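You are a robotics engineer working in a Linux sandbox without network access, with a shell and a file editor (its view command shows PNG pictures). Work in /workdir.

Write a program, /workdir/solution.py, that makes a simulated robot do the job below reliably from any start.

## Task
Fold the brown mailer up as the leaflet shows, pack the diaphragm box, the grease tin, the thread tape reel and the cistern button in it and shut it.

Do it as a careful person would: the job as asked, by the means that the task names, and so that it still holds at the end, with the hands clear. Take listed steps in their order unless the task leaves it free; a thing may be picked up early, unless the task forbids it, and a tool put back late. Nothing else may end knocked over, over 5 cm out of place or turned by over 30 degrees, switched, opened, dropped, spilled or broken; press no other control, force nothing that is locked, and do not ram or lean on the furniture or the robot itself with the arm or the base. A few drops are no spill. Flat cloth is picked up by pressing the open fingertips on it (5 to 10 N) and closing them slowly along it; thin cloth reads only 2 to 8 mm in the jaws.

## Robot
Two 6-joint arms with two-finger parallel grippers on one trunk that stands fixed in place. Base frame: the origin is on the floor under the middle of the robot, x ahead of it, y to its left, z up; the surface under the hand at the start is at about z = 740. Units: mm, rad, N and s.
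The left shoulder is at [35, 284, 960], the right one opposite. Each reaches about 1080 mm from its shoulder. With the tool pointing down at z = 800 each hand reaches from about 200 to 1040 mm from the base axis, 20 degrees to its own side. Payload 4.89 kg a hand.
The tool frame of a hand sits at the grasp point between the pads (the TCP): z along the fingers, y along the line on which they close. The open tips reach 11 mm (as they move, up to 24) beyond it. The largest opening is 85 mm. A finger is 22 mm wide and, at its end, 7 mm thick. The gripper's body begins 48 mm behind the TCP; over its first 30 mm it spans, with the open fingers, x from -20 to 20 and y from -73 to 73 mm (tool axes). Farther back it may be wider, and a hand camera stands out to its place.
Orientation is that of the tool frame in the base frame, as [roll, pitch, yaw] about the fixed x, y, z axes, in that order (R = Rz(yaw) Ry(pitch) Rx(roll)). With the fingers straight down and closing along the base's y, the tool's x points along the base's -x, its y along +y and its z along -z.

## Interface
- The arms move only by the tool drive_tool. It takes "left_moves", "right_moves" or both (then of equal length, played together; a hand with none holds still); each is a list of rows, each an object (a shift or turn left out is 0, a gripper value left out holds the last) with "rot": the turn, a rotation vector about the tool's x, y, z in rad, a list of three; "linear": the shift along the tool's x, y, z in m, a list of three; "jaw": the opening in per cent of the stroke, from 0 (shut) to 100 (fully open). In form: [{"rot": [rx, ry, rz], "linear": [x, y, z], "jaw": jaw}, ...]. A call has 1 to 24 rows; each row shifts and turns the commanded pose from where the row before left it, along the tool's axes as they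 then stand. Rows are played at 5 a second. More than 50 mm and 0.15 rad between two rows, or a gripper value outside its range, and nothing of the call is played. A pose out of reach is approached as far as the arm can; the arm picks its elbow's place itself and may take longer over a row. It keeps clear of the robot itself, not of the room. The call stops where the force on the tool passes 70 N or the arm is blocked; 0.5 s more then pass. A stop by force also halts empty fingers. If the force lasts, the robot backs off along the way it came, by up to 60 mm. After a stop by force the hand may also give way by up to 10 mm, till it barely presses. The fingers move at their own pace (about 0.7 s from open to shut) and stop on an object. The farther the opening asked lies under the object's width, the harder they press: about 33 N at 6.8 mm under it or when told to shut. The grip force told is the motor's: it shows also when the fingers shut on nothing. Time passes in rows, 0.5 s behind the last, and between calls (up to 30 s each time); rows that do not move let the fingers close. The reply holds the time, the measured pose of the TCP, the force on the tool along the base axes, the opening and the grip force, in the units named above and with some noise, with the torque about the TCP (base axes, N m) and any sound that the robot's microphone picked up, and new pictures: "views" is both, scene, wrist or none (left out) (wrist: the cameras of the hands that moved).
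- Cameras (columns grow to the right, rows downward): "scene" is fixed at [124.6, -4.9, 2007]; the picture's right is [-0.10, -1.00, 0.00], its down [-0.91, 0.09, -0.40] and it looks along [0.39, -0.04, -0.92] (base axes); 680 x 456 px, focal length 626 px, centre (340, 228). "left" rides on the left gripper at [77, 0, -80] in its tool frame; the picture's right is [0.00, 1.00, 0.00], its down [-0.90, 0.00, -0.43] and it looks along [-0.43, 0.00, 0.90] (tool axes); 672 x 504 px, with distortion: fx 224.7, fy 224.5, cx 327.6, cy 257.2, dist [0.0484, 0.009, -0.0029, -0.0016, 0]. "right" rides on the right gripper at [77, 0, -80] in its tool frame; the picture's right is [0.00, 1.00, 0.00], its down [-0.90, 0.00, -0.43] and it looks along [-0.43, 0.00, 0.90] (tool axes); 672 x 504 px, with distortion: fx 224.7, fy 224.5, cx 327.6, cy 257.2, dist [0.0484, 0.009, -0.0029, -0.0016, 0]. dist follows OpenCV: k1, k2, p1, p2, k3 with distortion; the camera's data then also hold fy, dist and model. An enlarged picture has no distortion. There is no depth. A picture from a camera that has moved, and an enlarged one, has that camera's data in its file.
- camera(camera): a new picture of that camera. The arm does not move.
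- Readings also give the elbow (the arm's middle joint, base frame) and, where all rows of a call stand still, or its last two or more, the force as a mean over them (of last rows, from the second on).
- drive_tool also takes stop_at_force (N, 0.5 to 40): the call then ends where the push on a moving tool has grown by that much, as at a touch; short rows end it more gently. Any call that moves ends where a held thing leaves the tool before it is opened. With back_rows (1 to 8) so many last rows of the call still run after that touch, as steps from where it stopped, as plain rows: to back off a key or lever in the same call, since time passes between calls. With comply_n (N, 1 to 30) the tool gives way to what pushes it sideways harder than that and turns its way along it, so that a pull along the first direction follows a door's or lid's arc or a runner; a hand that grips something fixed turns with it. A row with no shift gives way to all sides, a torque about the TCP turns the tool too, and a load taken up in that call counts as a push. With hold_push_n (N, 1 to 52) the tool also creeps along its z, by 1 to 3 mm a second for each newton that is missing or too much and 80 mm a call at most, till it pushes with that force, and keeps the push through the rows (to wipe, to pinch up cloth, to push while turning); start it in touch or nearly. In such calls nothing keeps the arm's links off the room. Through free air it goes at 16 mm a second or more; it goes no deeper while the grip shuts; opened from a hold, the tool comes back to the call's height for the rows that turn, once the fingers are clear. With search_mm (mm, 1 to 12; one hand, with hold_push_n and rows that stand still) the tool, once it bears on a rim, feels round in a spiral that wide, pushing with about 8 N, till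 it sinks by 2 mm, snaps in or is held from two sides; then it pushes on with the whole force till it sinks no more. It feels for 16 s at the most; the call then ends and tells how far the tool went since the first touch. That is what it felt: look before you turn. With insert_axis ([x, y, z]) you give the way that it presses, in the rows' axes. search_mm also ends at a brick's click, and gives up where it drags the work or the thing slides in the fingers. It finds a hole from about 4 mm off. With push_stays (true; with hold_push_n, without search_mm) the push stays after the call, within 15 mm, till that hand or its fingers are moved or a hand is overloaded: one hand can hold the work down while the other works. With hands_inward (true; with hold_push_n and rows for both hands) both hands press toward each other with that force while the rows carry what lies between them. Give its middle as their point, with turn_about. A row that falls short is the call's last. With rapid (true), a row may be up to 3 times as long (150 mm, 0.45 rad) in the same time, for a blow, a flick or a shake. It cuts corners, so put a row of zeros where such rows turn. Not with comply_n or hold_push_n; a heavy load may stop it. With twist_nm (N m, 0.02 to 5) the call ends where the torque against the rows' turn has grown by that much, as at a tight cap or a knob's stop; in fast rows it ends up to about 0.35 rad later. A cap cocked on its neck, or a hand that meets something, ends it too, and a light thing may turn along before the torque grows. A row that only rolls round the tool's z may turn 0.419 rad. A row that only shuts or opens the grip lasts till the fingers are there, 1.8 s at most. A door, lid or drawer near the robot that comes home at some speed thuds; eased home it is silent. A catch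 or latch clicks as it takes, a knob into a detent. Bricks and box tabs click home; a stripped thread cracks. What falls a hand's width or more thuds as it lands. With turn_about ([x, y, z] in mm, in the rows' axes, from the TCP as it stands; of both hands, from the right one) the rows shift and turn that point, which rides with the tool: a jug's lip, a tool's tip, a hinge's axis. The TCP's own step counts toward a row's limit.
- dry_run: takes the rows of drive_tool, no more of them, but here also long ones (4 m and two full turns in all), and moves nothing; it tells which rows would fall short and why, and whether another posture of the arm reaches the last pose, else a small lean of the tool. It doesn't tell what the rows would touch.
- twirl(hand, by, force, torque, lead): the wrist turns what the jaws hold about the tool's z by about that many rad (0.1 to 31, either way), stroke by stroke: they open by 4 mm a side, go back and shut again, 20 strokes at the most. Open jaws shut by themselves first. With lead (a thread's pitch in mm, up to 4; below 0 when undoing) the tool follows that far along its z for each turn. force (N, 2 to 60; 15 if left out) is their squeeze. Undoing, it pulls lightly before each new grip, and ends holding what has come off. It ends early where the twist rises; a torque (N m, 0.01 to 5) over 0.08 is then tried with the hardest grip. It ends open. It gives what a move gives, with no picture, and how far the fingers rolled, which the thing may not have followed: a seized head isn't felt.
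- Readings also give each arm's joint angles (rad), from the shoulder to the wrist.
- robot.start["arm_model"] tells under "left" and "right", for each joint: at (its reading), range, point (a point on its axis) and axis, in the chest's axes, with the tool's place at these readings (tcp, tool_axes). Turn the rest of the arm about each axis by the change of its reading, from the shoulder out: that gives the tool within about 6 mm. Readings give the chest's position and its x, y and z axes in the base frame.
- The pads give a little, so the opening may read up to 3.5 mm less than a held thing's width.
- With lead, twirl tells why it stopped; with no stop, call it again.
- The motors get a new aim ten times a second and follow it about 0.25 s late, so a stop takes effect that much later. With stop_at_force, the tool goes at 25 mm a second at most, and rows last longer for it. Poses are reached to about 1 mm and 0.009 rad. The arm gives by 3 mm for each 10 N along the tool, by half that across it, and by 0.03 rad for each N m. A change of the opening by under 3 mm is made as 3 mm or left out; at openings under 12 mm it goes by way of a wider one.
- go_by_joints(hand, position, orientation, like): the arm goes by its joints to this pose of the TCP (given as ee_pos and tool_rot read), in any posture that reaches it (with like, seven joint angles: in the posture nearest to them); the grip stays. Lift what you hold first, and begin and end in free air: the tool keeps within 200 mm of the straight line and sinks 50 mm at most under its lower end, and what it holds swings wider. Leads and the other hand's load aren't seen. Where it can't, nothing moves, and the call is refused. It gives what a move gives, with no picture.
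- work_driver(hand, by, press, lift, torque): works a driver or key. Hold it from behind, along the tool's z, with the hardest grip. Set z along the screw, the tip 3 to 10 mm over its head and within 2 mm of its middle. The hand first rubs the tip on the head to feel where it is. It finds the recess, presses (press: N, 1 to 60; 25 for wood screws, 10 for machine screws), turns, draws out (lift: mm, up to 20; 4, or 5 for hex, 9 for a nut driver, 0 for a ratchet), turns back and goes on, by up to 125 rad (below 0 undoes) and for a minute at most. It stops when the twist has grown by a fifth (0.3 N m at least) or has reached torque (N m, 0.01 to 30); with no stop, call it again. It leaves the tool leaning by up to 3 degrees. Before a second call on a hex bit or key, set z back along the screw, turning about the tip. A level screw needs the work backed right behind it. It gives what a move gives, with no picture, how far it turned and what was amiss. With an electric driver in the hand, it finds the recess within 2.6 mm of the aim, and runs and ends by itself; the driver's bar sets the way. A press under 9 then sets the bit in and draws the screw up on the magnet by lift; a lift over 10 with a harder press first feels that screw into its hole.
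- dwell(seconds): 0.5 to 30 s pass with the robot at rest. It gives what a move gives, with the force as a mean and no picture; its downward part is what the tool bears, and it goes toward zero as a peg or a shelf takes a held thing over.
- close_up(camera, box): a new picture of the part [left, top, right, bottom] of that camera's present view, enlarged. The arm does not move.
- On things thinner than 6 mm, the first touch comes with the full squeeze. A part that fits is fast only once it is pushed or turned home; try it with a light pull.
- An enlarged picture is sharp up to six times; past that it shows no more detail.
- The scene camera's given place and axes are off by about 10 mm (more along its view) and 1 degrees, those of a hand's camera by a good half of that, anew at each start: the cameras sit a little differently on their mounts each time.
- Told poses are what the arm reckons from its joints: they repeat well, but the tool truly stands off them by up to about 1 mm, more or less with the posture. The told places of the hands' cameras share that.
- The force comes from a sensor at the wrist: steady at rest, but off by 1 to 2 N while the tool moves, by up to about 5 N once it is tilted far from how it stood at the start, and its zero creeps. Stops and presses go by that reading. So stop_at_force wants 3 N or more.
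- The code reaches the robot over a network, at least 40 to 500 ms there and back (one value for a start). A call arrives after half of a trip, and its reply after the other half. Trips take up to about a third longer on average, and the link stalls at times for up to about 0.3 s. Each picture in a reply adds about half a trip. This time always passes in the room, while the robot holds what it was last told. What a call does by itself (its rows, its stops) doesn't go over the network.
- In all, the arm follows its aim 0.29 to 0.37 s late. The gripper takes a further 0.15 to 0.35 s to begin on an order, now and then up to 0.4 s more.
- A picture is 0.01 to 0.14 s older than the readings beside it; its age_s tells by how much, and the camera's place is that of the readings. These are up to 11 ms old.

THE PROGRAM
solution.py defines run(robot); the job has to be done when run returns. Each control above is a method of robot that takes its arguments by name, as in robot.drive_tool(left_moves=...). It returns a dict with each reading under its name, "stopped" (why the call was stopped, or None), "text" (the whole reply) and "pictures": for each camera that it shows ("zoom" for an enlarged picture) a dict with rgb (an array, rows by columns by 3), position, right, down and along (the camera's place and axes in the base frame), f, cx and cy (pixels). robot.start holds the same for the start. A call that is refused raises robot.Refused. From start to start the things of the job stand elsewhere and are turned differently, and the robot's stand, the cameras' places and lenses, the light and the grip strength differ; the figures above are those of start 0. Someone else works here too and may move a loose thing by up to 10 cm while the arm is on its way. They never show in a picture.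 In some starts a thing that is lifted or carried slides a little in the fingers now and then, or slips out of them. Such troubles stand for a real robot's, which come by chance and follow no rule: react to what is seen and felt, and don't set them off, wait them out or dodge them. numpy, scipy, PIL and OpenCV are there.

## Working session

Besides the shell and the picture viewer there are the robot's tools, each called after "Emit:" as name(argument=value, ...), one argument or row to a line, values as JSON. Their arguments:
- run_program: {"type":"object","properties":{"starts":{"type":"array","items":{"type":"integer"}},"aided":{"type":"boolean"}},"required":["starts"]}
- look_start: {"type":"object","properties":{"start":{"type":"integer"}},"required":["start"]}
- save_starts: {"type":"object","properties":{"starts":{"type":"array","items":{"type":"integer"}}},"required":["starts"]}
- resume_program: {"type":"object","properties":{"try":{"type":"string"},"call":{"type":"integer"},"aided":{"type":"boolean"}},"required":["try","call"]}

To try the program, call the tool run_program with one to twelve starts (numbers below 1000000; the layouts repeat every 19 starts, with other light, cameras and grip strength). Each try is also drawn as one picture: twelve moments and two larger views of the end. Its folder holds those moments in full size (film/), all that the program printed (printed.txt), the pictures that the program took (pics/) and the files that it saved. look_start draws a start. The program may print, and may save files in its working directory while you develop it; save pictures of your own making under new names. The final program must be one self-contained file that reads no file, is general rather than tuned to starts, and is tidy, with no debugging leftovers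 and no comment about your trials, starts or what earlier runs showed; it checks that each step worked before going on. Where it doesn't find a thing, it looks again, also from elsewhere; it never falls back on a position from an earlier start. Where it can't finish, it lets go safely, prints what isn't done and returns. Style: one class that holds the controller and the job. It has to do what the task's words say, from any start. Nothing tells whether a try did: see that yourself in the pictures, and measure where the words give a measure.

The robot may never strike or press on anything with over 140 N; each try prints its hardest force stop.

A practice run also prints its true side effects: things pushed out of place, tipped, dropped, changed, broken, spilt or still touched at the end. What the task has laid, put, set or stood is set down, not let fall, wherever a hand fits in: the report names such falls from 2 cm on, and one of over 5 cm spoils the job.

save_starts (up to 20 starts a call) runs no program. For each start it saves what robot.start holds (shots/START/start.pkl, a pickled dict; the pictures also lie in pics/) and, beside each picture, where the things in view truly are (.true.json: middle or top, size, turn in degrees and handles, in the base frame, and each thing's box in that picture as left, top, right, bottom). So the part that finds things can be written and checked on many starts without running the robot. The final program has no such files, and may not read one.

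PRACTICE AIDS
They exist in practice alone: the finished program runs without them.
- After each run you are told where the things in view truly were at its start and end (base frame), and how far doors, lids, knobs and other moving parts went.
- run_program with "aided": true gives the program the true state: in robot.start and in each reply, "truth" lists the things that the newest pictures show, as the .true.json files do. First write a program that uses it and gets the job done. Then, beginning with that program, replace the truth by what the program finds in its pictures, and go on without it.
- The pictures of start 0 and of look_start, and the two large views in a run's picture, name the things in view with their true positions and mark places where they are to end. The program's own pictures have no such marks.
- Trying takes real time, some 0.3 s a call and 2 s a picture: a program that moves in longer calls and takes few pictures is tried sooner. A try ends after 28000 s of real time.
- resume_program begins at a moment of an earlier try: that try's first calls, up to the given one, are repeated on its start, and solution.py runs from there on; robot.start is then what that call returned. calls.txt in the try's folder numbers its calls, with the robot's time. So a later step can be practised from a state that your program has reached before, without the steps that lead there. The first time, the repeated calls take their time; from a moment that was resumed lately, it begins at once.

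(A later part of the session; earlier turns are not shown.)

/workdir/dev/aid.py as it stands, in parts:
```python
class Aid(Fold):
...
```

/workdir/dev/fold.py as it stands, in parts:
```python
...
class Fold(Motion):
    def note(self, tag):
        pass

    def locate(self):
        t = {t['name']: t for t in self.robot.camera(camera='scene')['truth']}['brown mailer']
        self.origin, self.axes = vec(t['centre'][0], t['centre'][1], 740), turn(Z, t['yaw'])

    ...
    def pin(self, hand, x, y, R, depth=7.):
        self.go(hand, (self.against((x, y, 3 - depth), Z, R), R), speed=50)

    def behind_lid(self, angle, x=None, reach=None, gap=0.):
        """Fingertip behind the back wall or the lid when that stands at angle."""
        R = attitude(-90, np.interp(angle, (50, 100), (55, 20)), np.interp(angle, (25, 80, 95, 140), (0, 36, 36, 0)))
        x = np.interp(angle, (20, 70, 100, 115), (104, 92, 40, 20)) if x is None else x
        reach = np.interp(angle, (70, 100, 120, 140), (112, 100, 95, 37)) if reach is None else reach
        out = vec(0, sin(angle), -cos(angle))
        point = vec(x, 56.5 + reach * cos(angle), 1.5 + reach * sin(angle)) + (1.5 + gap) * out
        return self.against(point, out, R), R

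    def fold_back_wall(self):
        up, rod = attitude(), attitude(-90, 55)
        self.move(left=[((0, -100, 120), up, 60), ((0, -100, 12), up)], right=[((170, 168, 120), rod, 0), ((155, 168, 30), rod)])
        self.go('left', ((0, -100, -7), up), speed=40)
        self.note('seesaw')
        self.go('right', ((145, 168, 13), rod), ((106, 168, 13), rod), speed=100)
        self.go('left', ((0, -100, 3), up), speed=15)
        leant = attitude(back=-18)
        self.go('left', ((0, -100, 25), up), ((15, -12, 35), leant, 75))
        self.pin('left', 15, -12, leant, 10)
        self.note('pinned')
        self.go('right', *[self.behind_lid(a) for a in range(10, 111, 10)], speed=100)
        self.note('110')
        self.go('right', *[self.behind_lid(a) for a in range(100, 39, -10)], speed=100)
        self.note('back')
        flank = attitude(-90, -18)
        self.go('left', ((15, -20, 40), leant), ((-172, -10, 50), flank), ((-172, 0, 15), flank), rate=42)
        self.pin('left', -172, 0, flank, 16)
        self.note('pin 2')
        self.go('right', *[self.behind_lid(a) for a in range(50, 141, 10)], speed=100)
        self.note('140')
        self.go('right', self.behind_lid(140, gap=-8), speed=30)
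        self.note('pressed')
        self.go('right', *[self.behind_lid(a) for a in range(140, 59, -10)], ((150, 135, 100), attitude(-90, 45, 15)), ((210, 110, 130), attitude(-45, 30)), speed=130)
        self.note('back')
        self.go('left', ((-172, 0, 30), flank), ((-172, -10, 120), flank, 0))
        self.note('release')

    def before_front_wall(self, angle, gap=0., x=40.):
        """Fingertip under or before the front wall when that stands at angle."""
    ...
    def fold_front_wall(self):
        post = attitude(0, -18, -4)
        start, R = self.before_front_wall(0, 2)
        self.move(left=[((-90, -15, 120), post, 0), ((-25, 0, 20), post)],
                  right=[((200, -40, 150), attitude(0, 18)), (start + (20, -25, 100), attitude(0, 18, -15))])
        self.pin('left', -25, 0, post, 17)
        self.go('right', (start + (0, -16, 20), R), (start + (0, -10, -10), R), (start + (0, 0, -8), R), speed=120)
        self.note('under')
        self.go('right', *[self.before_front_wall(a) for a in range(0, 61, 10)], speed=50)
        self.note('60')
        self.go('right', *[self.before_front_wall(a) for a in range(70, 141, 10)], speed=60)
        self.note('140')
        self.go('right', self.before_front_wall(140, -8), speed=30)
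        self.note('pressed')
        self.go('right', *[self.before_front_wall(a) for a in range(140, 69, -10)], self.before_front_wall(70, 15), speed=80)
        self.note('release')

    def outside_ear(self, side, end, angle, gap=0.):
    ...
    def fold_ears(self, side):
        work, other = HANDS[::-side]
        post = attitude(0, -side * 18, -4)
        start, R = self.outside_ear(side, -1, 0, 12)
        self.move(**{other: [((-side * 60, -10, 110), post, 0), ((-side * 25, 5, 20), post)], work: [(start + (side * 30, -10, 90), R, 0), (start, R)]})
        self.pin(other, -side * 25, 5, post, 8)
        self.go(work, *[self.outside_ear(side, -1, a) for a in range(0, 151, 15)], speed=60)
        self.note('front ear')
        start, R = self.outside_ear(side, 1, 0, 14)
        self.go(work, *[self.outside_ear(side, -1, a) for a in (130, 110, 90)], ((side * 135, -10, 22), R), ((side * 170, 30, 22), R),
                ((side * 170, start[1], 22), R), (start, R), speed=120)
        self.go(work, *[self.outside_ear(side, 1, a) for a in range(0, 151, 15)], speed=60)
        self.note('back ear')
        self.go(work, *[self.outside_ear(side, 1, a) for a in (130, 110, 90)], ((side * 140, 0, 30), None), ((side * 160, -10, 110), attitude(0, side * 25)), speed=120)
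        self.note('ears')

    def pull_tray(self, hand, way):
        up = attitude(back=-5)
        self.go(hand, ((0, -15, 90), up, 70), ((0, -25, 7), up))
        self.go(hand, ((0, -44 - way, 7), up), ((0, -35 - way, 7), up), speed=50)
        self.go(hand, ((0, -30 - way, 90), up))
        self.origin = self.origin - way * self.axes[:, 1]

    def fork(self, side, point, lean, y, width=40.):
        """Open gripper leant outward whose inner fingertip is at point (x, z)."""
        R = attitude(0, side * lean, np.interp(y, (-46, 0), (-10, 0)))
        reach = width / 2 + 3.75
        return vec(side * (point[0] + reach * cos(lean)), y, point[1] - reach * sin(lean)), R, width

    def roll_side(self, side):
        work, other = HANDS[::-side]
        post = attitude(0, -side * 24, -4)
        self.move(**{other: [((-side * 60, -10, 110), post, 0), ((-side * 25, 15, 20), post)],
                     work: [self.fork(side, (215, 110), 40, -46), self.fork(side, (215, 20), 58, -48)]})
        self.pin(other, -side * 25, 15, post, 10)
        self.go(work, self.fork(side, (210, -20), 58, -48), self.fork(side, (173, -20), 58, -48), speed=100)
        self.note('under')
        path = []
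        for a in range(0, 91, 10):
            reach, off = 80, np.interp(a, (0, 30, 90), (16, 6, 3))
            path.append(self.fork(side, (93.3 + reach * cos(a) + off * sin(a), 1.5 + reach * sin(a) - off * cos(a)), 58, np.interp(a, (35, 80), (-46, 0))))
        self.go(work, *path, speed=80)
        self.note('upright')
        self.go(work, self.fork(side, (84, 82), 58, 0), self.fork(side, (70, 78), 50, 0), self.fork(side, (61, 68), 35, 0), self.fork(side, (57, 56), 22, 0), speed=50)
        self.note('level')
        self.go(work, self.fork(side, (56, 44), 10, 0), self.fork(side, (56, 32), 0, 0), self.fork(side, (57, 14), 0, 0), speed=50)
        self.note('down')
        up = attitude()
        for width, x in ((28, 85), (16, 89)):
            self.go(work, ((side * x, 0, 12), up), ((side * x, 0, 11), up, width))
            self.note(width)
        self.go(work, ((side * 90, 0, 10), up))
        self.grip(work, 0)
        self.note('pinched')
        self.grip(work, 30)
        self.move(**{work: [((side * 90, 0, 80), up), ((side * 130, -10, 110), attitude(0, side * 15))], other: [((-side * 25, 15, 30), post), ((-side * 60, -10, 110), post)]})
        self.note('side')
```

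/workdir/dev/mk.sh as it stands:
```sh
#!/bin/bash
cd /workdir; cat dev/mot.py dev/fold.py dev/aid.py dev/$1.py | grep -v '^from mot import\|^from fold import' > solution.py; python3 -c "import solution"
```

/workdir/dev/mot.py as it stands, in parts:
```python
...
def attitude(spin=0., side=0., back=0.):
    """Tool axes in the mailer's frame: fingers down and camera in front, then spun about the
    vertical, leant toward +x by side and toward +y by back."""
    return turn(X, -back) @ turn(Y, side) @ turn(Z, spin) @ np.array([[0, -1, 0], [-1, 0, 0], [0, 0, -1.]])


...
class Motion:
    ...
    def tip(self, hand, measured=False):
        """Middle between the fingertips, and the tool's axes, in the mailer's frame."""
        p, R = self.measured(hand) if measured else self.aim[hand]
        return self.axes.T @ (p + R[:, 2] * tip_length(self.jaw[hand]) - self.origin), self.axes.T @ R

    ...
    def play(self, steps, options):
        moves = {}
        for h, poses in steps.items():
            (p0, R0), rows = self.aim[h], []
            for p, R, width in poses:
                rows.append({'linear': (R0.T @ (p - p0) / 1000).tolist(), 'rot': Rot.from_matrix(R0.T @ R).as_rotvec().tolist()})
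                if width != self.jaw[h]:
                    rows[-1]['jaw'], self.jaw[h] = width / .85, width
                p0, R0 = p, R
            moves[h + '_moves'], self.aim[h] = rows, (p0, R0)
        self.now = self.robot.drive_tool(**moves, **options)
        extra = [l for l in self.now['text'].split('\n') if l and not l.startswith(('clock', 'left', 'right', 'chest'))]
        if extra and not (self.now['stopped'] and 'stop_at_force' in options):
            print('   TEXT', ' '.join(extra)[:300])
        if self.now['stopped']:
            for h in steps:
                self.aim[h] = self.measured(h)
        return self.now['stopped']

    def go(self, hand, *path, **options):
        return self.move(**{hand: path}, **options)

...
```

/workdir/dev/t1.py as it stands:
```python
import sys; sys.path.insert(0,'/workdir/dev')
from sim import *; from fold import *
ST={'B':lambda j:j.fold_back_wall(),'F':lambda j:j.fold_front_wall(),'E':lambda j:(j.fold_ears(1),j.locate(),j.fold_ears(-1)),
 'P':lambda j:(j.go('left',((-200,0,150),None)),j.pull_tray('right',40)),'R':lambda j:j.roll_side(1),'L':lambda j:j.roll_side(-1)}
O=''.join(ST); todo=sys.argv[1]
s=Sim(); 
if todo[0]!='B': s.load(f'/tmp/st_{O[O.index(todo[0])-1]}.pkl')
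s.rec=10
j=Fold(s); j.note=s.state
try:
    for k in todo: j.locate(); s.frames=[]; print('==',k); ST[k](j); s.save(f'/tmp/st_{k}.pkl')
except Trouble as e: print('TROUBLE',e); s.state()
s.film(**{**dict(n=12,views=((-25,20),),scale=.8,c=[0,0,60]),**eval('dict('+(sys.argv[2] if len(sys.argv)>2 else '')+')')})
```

View /tmp/f.png

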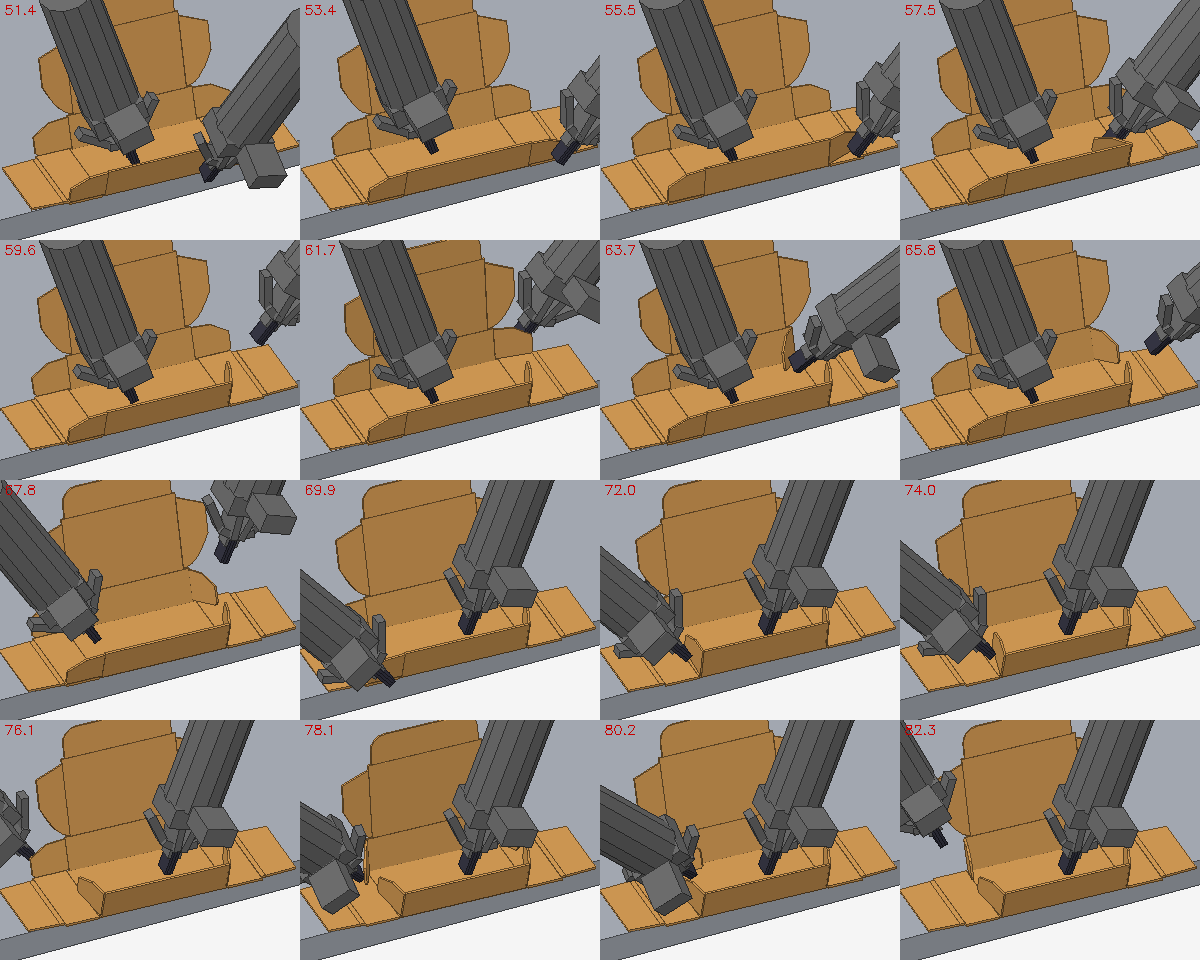

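```bash
cd /workdir; python3 - <<'EOF'
s=open('dev/fold.py').read()
def rep(a,b):
    global s
    assert a in s,a; s=s.replace(a,b)
rep("    def behind_lid(","""    def unpin(self, hand):
        p = self.tip(hand)[0]
        self.go(hand, ((p[0], p[1], 15), None), ((p[0], p[1], 75), None))

    def behind_lid(""")
rep("self.go('left', ((15, -20, 40), leant), ((-172, -10, 50), flank)","self.go('left', ((15, -12, 15), leant), ((15, -20, 40), leant), ((-172, -10, 50), flank)")
rep("*[self.behind_lid(a) for a in range(140, 59, -10)], ((150, 135, 100), attitude(-90, 45, 15)), ((210, 110, 130), attitude(-45, 30)), speed=130)",
    "*[self.behind_lid(a, 20, 37 if a > 105 else 60) for a in range(140, 89, -10)], self.behind_lid(80, 70, 90), self.behind_lid(65, 110, 100),\n                ((170, 130, 100), attitude(-90, 45, 15)), ((210, 110, 130), attitude(-45, 30)), speed=130)")
rep("self.before_front_wall(70, 15), speed=80)\n","self.before_front_wall(70, 15), speed=80)\n        self.unpin('left')\n")
rep("        self.note('ears')","        self.unpin(other)\n        self.note('ears')")
rep("other: [((-side * 25, 15, 30), post), ((-side * 60, -10, 110), post)]","other: [(self.tip(other)[0] + 60 * Z, post), ((-side * 60, -10, 110), post)]")
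rep("self.pin(other, -side * 25, 15, post, 10)","self.pin(other, -side * 25, 15, post, 14)")
rep("self.pin(other, -side * 25, 5, post, 8)","self.pin(other, -side * 25, 5, post, 10)")
rep("for a in range(0, 151, 15)], speed=60)\n        self.note('front ear')","for a in range(0, 161, 16)], speed=60)\n        self.note('front ear')")
rep("for a in range(0, 151, 15)], speed=60)\n        self.note('back ear')","for a in range(0, 161, 16)], speed=60)\n        self.note('back ear')")
open('dev/fold.py','w').write(s)
EOF
sed -i 's/j.pull_tray(.right.,40)/j.pull_tray("right",j.origin[0]-s.edge-16)/' dev/t1.py
python3 dev/t1.py BFE | cut -c1-140 | grep "release\|ears"; python3 dev/t1.py PR "views=((0,8),),n=20,scale=1.1,c=[0,-90,50],cols=5" | cut -c1-290
```

```text
[release] t=35.3 (47.3,0.9,-0.0) yaw -92.1 tilt 0.0 | BW=70 lid=4 RLW=13 | F [-0.  0.  0.] [ 0.  0. -0.] | L.pad>left_inner_wall:8
[release] t=51.5 (49.1,0.9,-0.0) yaw -91.5 tilt 0.0 | FW=74 BW=70 lid=4 RLW=13 | F [-0. -0.  0.] [-0. -0.  0.] | L.pad>base:34 R.pad>front_w
[ears] t=68.3 (49.1,1.3,-0.0) yaw -91.5 tilt 0.0 | FW=74 BW=70 lid=4 RFE=78 RBE=77 RLW=13 | F [-0. -0.  0.] [ 0. -0. -0.] | L.pad>base:19 R.
[ears] t=85.1 (49.1,0.9,-0.0) yaw -91.5 tilt 0.0 | FW=74 BW=70 lid=4 RFE=78 RBE=77 RLW=13 LFE=78 LBE=77 | F [ 0.  0. -0.] [-0.  0.  0.] | R.
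== P
== R
[under] t=11.9 (19.7,1.7,-0.1) yaw -91.5 tilt 0.1 | FW=74 BW=70 lid=4 RFE=78 RBE=77 RLW=13 LFE=78 LBE=77 | F [ 0.1  0.2 26.8] [-0.3 -4.3  0. ] | R.pad>front_wall:0 R.link>front_wall:0 L.pad>base:27 R.fol2>right_inner_wall:2
[upright] t=15.9 (20.0,2.2,-0.1) yaw -91.4 tilt 0.1 | FW=73 BW=69 lid=4 RFE=88 RBE=87 RLW=13 ROW=85 RWT=6 RIW=5 LFE=78 LBE=77 | F [ 0.1  0.3 26.8] [-0.4 -1.4 -0.3] | L.pad>base:27 R.fol2>right_inner_wall:4 R.pad>right_inner_wall:1
[level] t=18.1 (20.0,2.5,-0.2) yaw -91.5 tilt 0.1 | FW=74 BW=71 lid=4 RFE=101 RBE=103 RLW=13 ROW=93 RWT=49 RIW=33 LFE=78 LBE=77 | F [-0.   0.3 26.8] [-0.  -0.9  3.9] | L.pad>base:27 R.pad>right_inner_wall:2
[down] t=19.9 (20.0,2.4,-0.2) yaw -91.5 tilt 0.1 | FW=75 BW=74 lid=4 RFE=89 RBE=88 RLW=13 ROW=88 RWT=45 RIW=95 LFE=78 LBE=77 | F [-0.  -0.2 26.8] [0.1 3.3 1.4] | L.pad>base:27 R.pad>right_inner_wall:3
[28] t=20.9 (19.9,1.6,-0.1) yaw -91.4 tilt 0.1 | FW=76 BW=76 lid=4 RFE=89 RBE=89 RLW=13 ROW=88 RWT=53 RIW=100 LFE=78 LBE=77 | F [-0.1 -1.2 26.8] [ 0.2  6.7 -2.7] | L.pad>base:27 R.pad>right_inner_wall:13 R.pad>right_outer_wall:3
[16] t=21.9 (19.9,1.0,-0.1) yaw -91.4 tilt 0.1 | FW=80 BW=79 lid=4 RFE=89 RBE=89 RLW=13 ROW=88 RWT=70 RIW=100 LFE=78 LBE=77 | F [-0.1 -1.2 26.8] [ 0.1  2.1 -2.6] | L.pad>base:27 R.pad>right_outer_wall:6 R.pad>right_inner_wall:8
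[pinched] t=23.7 (19.9,0.9,-0.2) yaw -91.4 tilt 0.1 | FW=84 BW=84 lid=4 RFE=89 RBE=89 RLW=13 ROW=90 RWT=90 RIW=90 LFE=78 LBE=77 | F [-0.  -0.1 26.8] [-0.2 -2.6  0.3] | L.pad>base:27 R.pad>right_outer_wall:15 R.pad>right_inner_wall:15
[side] t=26.3 (19.9,1.0,-0.0) yaw -91.4 tilt 0.0 | FW=84 BW=84 lid=4 RFE=89 RBE=89 RLW=13 ROW=90 RWT=90 RIW=90 LFE=78 LBE=77 | F [-0. -0.  0.] [-0. -0.  0.] | L.pad>base:27 R.pad>right_outer_wall:15 R.pad>right_inner_wall:15
```

View /tmp/f.png

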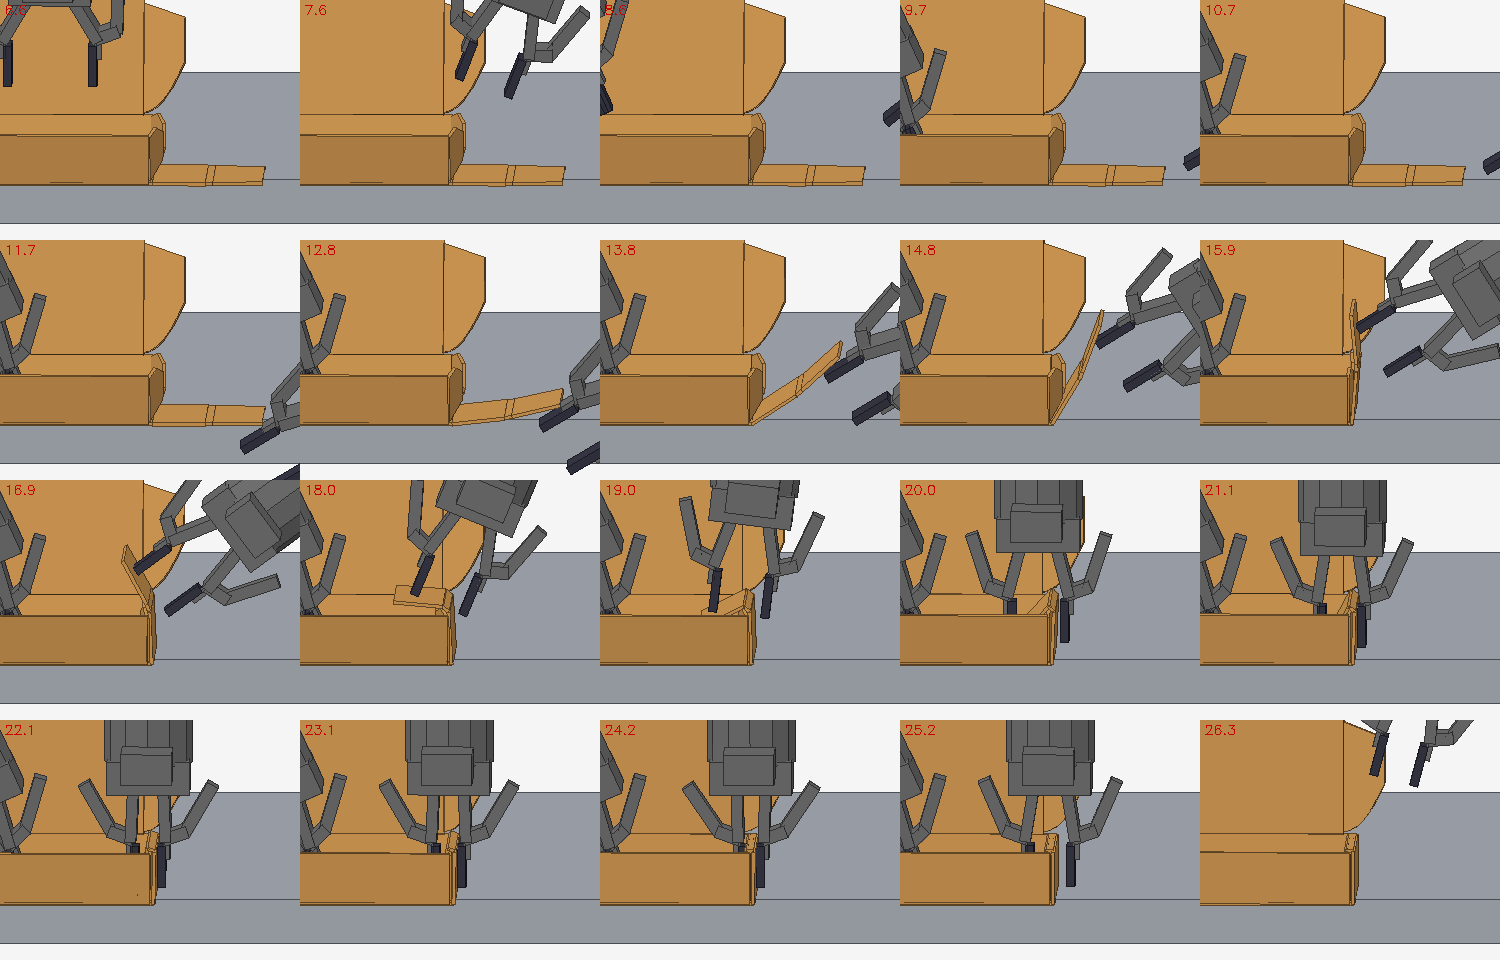

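```bash
cd /workdir; python3 - <<'EOF'
s=open('dev/fold.py').read()
def rep(a,b):
    global s
    assert a in s,a; s=s.replace(a,b)
rep("self.fork(side, (210, -20), 58, -48), self.fork(side, (173, -20), 58, -48)","self.fork(side, (210, -24), 58, -48), self.fork(side, (175, -24), 58, -48)")
rep("((-side * 25, 15, 20), post)","((-side * 40, 15, 20), post)")
rep("self.pin(other, -side * 25, 15, post, 14)","self.pin(other, -side * 40, 15, post, 14)")
rep("((0, -44 - way, 7), up), ((0, -35 - way, 7), up)","((0, -46 - way, 7), up), ((0, -35 - way, 7), up)")
for t in ("'seesaw'","'pinned'","'110'","'pin 2'","'60'"): rep("        self.note(%s)\n"%t,"")
s=s.replace("        self.note('140')\n","").replace("        self.note('back')\n","").replace("        self.note('under')\n","")
open('dev/fold.py','w').write(s)
s=open('dev/mot.py').read()
rep("if extra and not (self.now['stopped'] and 'stop_at_force' in options):","if extra and not (self.now['stopped'] and ('stop_at_force' in options or 'left the tool' in self.now['stopped'])):")
open('dev/mot.py','w').write(s)
EOF
python3 dev/t1.py PRL | cut -c1-150 | grep side
cat > dev/e9.py <<'EOF'
def run(robot):
    j = Aid(robot)
    try:
        j.locate(); j.fold_back_wall()
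        j.locate(False); j.fold_front_wall()
        j.locate(); j.fold_ears(1)
        j.locate(False); j.fold_ears(-1)
        j.locate(False); j.go('left', ((-200, 0, 150), None)); j.pull_tray('right', j.origin[0] - j.edge - 16)
        j.locate(); j.roll_side(1)
    except Trouble as e:
        print('TROUBLE', e); j.note('x')
EOF
dev/mk.sh e9
```

```text
[side] t=26.5 (17.7,1.0,-0.0) yaw -91.4 tilt 0.0 | FW=84 BW=84 lid=4 RFE=89 RBE=89 RLW=13 ROW=90 RWT=90 RIW=90 LFE=78 LBE=77 | F [-0. -0.  0.] [-0. -0
[side] t=46.1 (16.3,-4.3,-0.0) yaw -91.8 tilt 0.0 | FW=84 BW=84 lid=4 RFE=89 RBE=89 RLW=13 ROW=90 RWT=90 RIW=90 LFE=89 LBE=89 LOW=90 LWT=90 LIW=90 | F
```

Emit:
resume_program(
  try="017_start18",
  call=6,
  aided=true,
)

```text
start 18: the program ran to its end; ended at 155 s after 75 calls; force stops 0; side effects: none; picture: runs/020_start18/film.png
truly, at the start (base frame, mm): brown mailer middle [656.0, 37.0, 741.0], turned -76.0 degrees; diaphragm box middle [865.0, 408.0, 749.0], turned -35.0 degrees; brown mailer inside top [660.0, 38.0, 743.0], turned -76.0 degrees; grease tin middle [636.0, 511.0, 749.0], turned -24.0 degrees; thread tape reel middle [636.0, -249.0, 748.0], turned 114.0 degrees; cistern button middle [795.0, -183.0, 749.0], turned -34.0 degrees; brown mailer right inner wall middle [696.0, -130.0, 741.0], turned to 0.0 degrees (shut 90.0, open 0.0); brown mailer right wall top middle [690.0, -104.0, 741.0], turned to 0.0 degrees (shut 90.0, open 0.0); brown mailer right outer wall middle [684.0, -77.0, 741.0], turned to -0.0 degrees (shut 90.0, open 0.0); brown mailer right front ear middle [606.0, -93.0, 741.0], turned to -0.0 degrees (shut 90.0, open 0.0); brown mailer right back ear middle [760.0, -56.0, 741.0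], turned to 0.0 degrees (shut 90.0, open 0.0); brown mailer left inner wall middle [615.0, 204.0, 741.0], turned to 0.0 degrees (shut 90.0, open 0.0); brown mailer front wall middle [578.0, 18.0, 741.0], turned to 0.0 degrees (shut 90.0, open 0.0); brown mailer left wall top middle [621.0, 177.0, 741.0], turned to 0.0 degrees (shut 90.0, open 0.0); brown mailer right lid wing middle [836.0, -21.0, 741.0], turned to 0.0 degrees (shut 90.0, open 0.0); brown mailer back wall middle [734.0, 56.0, 741.0], turned to -0.0 degrees (shut 90.0, open 0.0)
truly, at the end (base frame, mm): brown mailer middle [540.0, 45.0, 741.0], turned -93.0 degrees; diaphragm box middle [865.0, 408.0, 749.0], turned -35.0 degrees; brown mailer inside top [544.0, 45.0, 743.0], turned -93.0 degrees; grease tin middle [636.0, 511.0, 749.0], turned -24.0 degrees; thread tape reel middle [636.0, -249.0, 748.0], turned 114.0 degrees; cistern button middle [795.0, -183.0, 749.0], turned -34.0 degrees; brown mailer right inner wall middle [533.0, -66.0, 806.0], turned to 51.2 degrees (shut 90.0, open 0.0); brown mailer right wall top middle [533.0, -78.0, 783.0], turned to 19.5 degrees (shut 90.0, open 0.0); brown mailer left front ear middle [499.0, 143.0, 773.0], turned to 77.2 degrees (shut 90.0, open 0.0); brown mailer right front ear middle [489.0, -48.0, 773.0], turned to 76.5 degrees (shut 90.0, open 0.0); brown mailer right outer wall middle [534.0, -62.0, 761.0], turned to 52.8 degrees (shut 90.0, open 0.0); brown mailer right back ear middle [580.0, -54.0, 772.0], turned to 72.7 degrees (shut 90.0, open 0.0); brown mailer right lid wing middle [633.0, -58.0, 837.0], turned to 14.2 degrees (shut 90.0, open 0.0); brown mailer left lid wing middle [648.0, 139.0, 835.0], turned to 0.0 degrees (shut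 90.0, open 0.0); brown mailer front wall middle [472.0, 49.0, 763.0], turned to 62.7 degrees (shut 90.0, open 0.0); brown mailer lid middle [641.0, 40.0, 834.0], turned to 0.2 degrees (shut 90.0, open 0.0)
truly, parts that move: brown mailer right inner wall turns from 90 (shut) to 0 (open) degrees: 0 at the start, 0 to 87.8 on the way, 51.2 at the end; brown mailer right wall top turns from 90 (shut) to 0 (open) degrees: 0 at the start, 0 to 42.4 on the way, 19.5 at the end; brown mailer right outer wall turns from 90 (shut) to 0 (open) degrees: -0 at the start, -0 to 99.3 on the way, 52.8 at the end; brown mailer right front ear turns from 90 (shut) to 0 (open) degrees: -0 at the start, -7.6 to 150.3 on the way, 76.5 at the end; brown mailer right back ear turns from 90 (shut) to 0 (open) degrees: 0 at the start, -4.7 to 143.1 on the way, 72.7 at the end; brown mailer left inner wall turns from 90 (shut) to 0 (open) degrees: 0 at the start, 0 to 0.5 on the way, 0.5 at the end; brown mailer front wall turns from 90 (shut) to 0 (open) degrees: 0 at the start, -2.9 to 138.8 on the way, 62.7 at the end; brown mailer left wall top turns from 90 (shut) to 0 (open) degrees: 0 at the start, -0.5 to 0 on the way, -0 at the end
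[pressed] t=40 (55,43,741) -90 0 | BW=139 LBE=-5 RBE=-5 RLW=14 | 2,-3,34 0,4,10
[release] t=49 (55,43,742) -90 0 | RLW=14 | 0,-0,1 1,-1,-0
[pressed] t=64 (58,43,741) -89 0 | BW=70 FW=139 LFE=-8 RFE=-8 | -1,-1,32 1,-8,6
[release] t=68 (57,43,741) -89 0 | BW=70 FW=72 | 0,-0,0 1,-1,0
[front ear] t=75 (57,43,741) -89 0 | BW=70 FW=66 RFE=150 | -0,-3,17 1,-1,0
[back ear] t=82 (57,43,741) -89 0 | BW=68 FW=66 RBE=143 RFE=76 RLW=14 | -0,-3,17 2,-2,1
[ears] t=86 (57,44,741) -89 0 | BW=68 FW=66 RFE=76 RLW=14 | 1,0,0 1,-1,0
[front ear] t=93 (64,33,741) -91 0 | BW=67 FW=64 LFE=152 RBE=72 RFE=76 | -0,0,0 2,-4,18
[back ear] t=100 (65,29,741) -94 0 | BW=71 FW=64 LBE=5 LFE=77 RBE=72 RFE=76 | 0,-1,0 6,-3,17
[ears] t=105 (64,29,741) -94 0 | BW=71 FW=64 LFE=77 RBE=72 RFE=76 RLW=14 | -0,-1,0 0,-0,-0
[upright] t=122 (18,33,741) -93 0 | BW=66 FW=64 LBE=5 LFE=77 RBE=86 RFE=86 RIW=4 ROW=84 RWT=6 | -1,-5,27 2,-1,2
[level] t=124 (18,33,741) -93 0 | BW=65 FW=64 LBE=5 LFE=77 RBE=117 RFE=116 RIW=24 ROW=99 RWT=42 | -1,-5,27 -0,-1,7
[down] t=126 (18,32,741) -93 0 | BW=64 FW=62 LBE=5 LFE=77 RBE=88 RFE=94 RIW=79 ROW=86 RWT=23 | 1,-4,27 -1,2,6
[28] t=133 (18,32,741) -93 0 | BW=64 FW=62 LBE=5 LFE=77 RBE=87 RFE=87 RIW=85 ROW=85 RWT=21 | 1,-3,27 1,1,10
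[16] t=139 (18,32,741) -93 0 | BW=64 FW=62 LBE=5 LFE=77 RBE=86 RFE=86 RIW=87 ROW=84 RWT=19 | 2,-3,27 -7,2,7
[pinched] t=146 (18,31,741) -93 0 | BW=64 FW=63 LBE=5 LFE=77 RBE=86 RFE=86 RIW=88 ROW=84 RWT=18 | 3,-3,27 -8,1,9
[side] t=154 (20,45,741) -93 0 | FW=63 LFE=77 RBE=73 RFE=76 RIW=51 RLW=14 ROW=53 RWT=20 | 0,-1,0 0,-1,0
```

```bash
cd /workdir; ls runs/020_start18/pics | grep png | tr '\n' ' '; cat > dev/sheet.py <<'EOF'
import sys,glob,cv2,numpy as np
d=glob.glob(f'/workdir/runs/{sys.argv[1]}*')[0]; pat=sys.argv[2]; sl=eval('slice('+sys.argv[3]+')') if len(sys.argv)>3 else slice(None); w=int(sys.argv[4]) if len(sys.argv)>4 else 450; cols=int(sys.argv[5]) if len(sys.argv)>5 else 3
fs=sorted(glob.glob(f'{d}/pics/*{pat}*.png') if pat!='film' else glob.glob(f'{d}/film/*.png'))[sl]; ims=[]
for f in fs:
    a=cv2.resize(cv2.imread(f),(w,int(w*.7)),interpolation=cv2.INTER_AREA); cv2.putText(a,f.split('/')[-1][:-4],(3,13),0,.45,(0,255,255)); ims.append(a)
while len(ims)%cols: ims.append(ims[0]*0)
cv2.imwrite('/tmp/a.png',np.vstack([np.hstack(ims[i:i+cols]) for i in range(0,len(ims),cols)]))
EOF
python3 dev/sheet.py 020 zoom -9,None 500; sed -n '38,80p' runs/020_start18/calls.txt | tr '\n' ';' | cut -c1-1400
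```

```text
009_scene.png 010_scene.png 029_zoom.png 034_zoom.png 043_zoom.png 047_zoom.png 048_scene.png 053_zoom.png 057_zoom.png 060_zoom.png 065_zoom.png 069_zoom.png 073_zoom.png 079_scene.png 085_zoom.png 088_zoom.png 090_zoom.png 093_zoom.png 095_zoom.png 099_zoom.png 104_zoom.png 38 72.0 s drive_tool;39 75.1 s drive_tool;40 75.2 s close_up;41 78.8 s drive_tool;42 82.2 s drive_tool;43 82.2 s close_up;44 85.0 s drive_tool;45 86.4 s drive_tool;46 86.4 s close_up;47 88.8 s drive_tool;48 90.2 s drive_tool;49 93.3 s drive_tool;50 93.4 s close_up;51 97.1 s drive_tool;52 100.5 s drive_tool;53 100.5 s close_up;54 103.3 s drive_tool;55 104.7 s drive_tool;56 104.8 s close_up;57 106.0 s drive_tool;58 107.9 s drive_tool;59 110.5 s drive_tool;60 111.8 s drive_tool;61 111.9 s camera;62 114.7 s drive_tool;63 116.1 s drive_tool;64 117.8 s drive_tool;65 122.0 s drive_tool;66 122.1 s close_up;67 124.5 s drive_tool;68 124.5 s close_up;69 126.5 s drive_tool;70 126.6 s close_up;71 132.6 s drive_tool;72 132.7 s close_up;73 138.7 s drive_tool;74 138.7 s close_up;75 139.7 s drive_tool;76 145.5 s drive_tool;77 145.6 s close_up;78 152.2 s drive_tool;79 153.5 s drive_tool;80 154.5 s drive_tool;
```

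View /tmp/a.png

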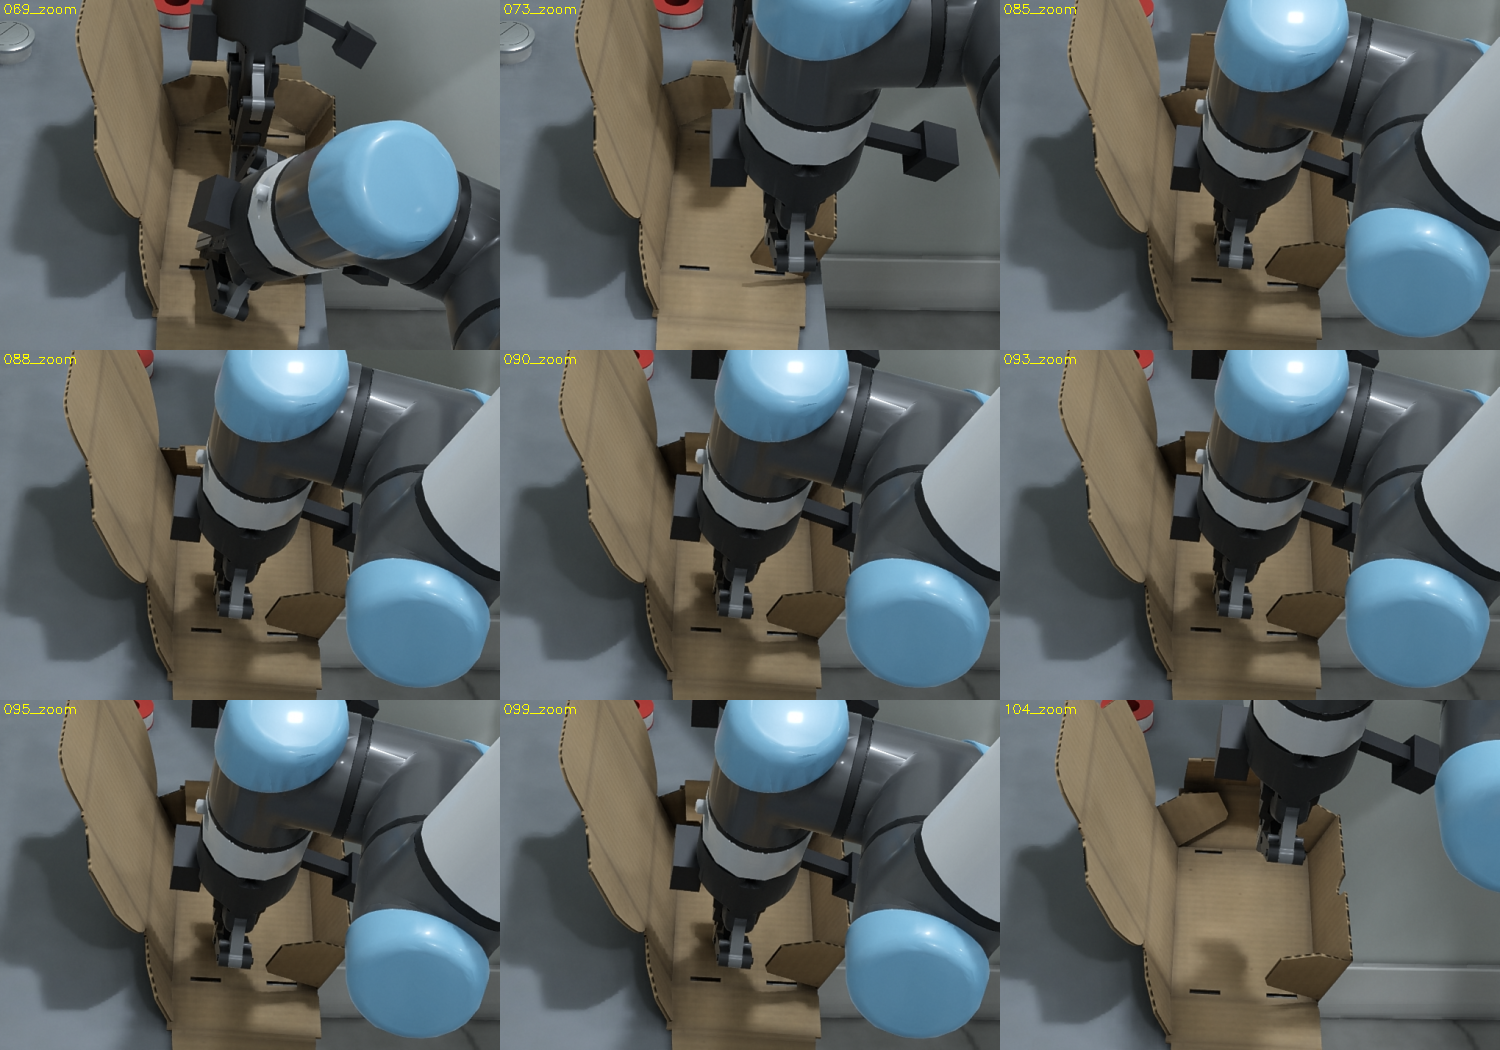

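```bash
cd /workdir; ls; ls dev runs; wc -l dev/*.py
```

```text
dev
pics
runs
shots
solution.py
start0
dev:
aid.py
e1.py
e10.py
e2.py
e3.py
e4.py
e5.py
e6.py
e7.py
e8.py
e9.py
edge0.py
fold.py
geom.py
kin.py
lib0.py
mk.sh
mot.py
sheet.py
sim.py
t0.py
t1.py
topdown.py

runs:
002_start0
003_start12
004_start9
005_start9
006_start9
007_start9
008_start14
009_start14
010_start14
011_start6
012_start8
013_start8
014_start11
015_start9
016_start18
017_start18
018_start0
019_start18
020_start18
   27 dev/aid.py
   18 dev/e1.py
   17 dev/e10.py
   27 dev/e2.py
   14 dev/e3.py
   31 dev/e4.py
   19 dev/e5.py
   35 dev/e6.py
   33 dev/e7.py
   27 dev/e8.py
   11 dev/e9.py
   25 dev/edge0.py
  184 dev/fold.py
   17 dev/geom.py
   24 dev/kin.py
   88 dev/lib0.py
  132 dev/mot.py
    7 dev/sheet.py
  211 dev/sim.py
    8 dev/t0.py
   13 dev/t1.py
   21 dev/topdown.py
  989 total
```

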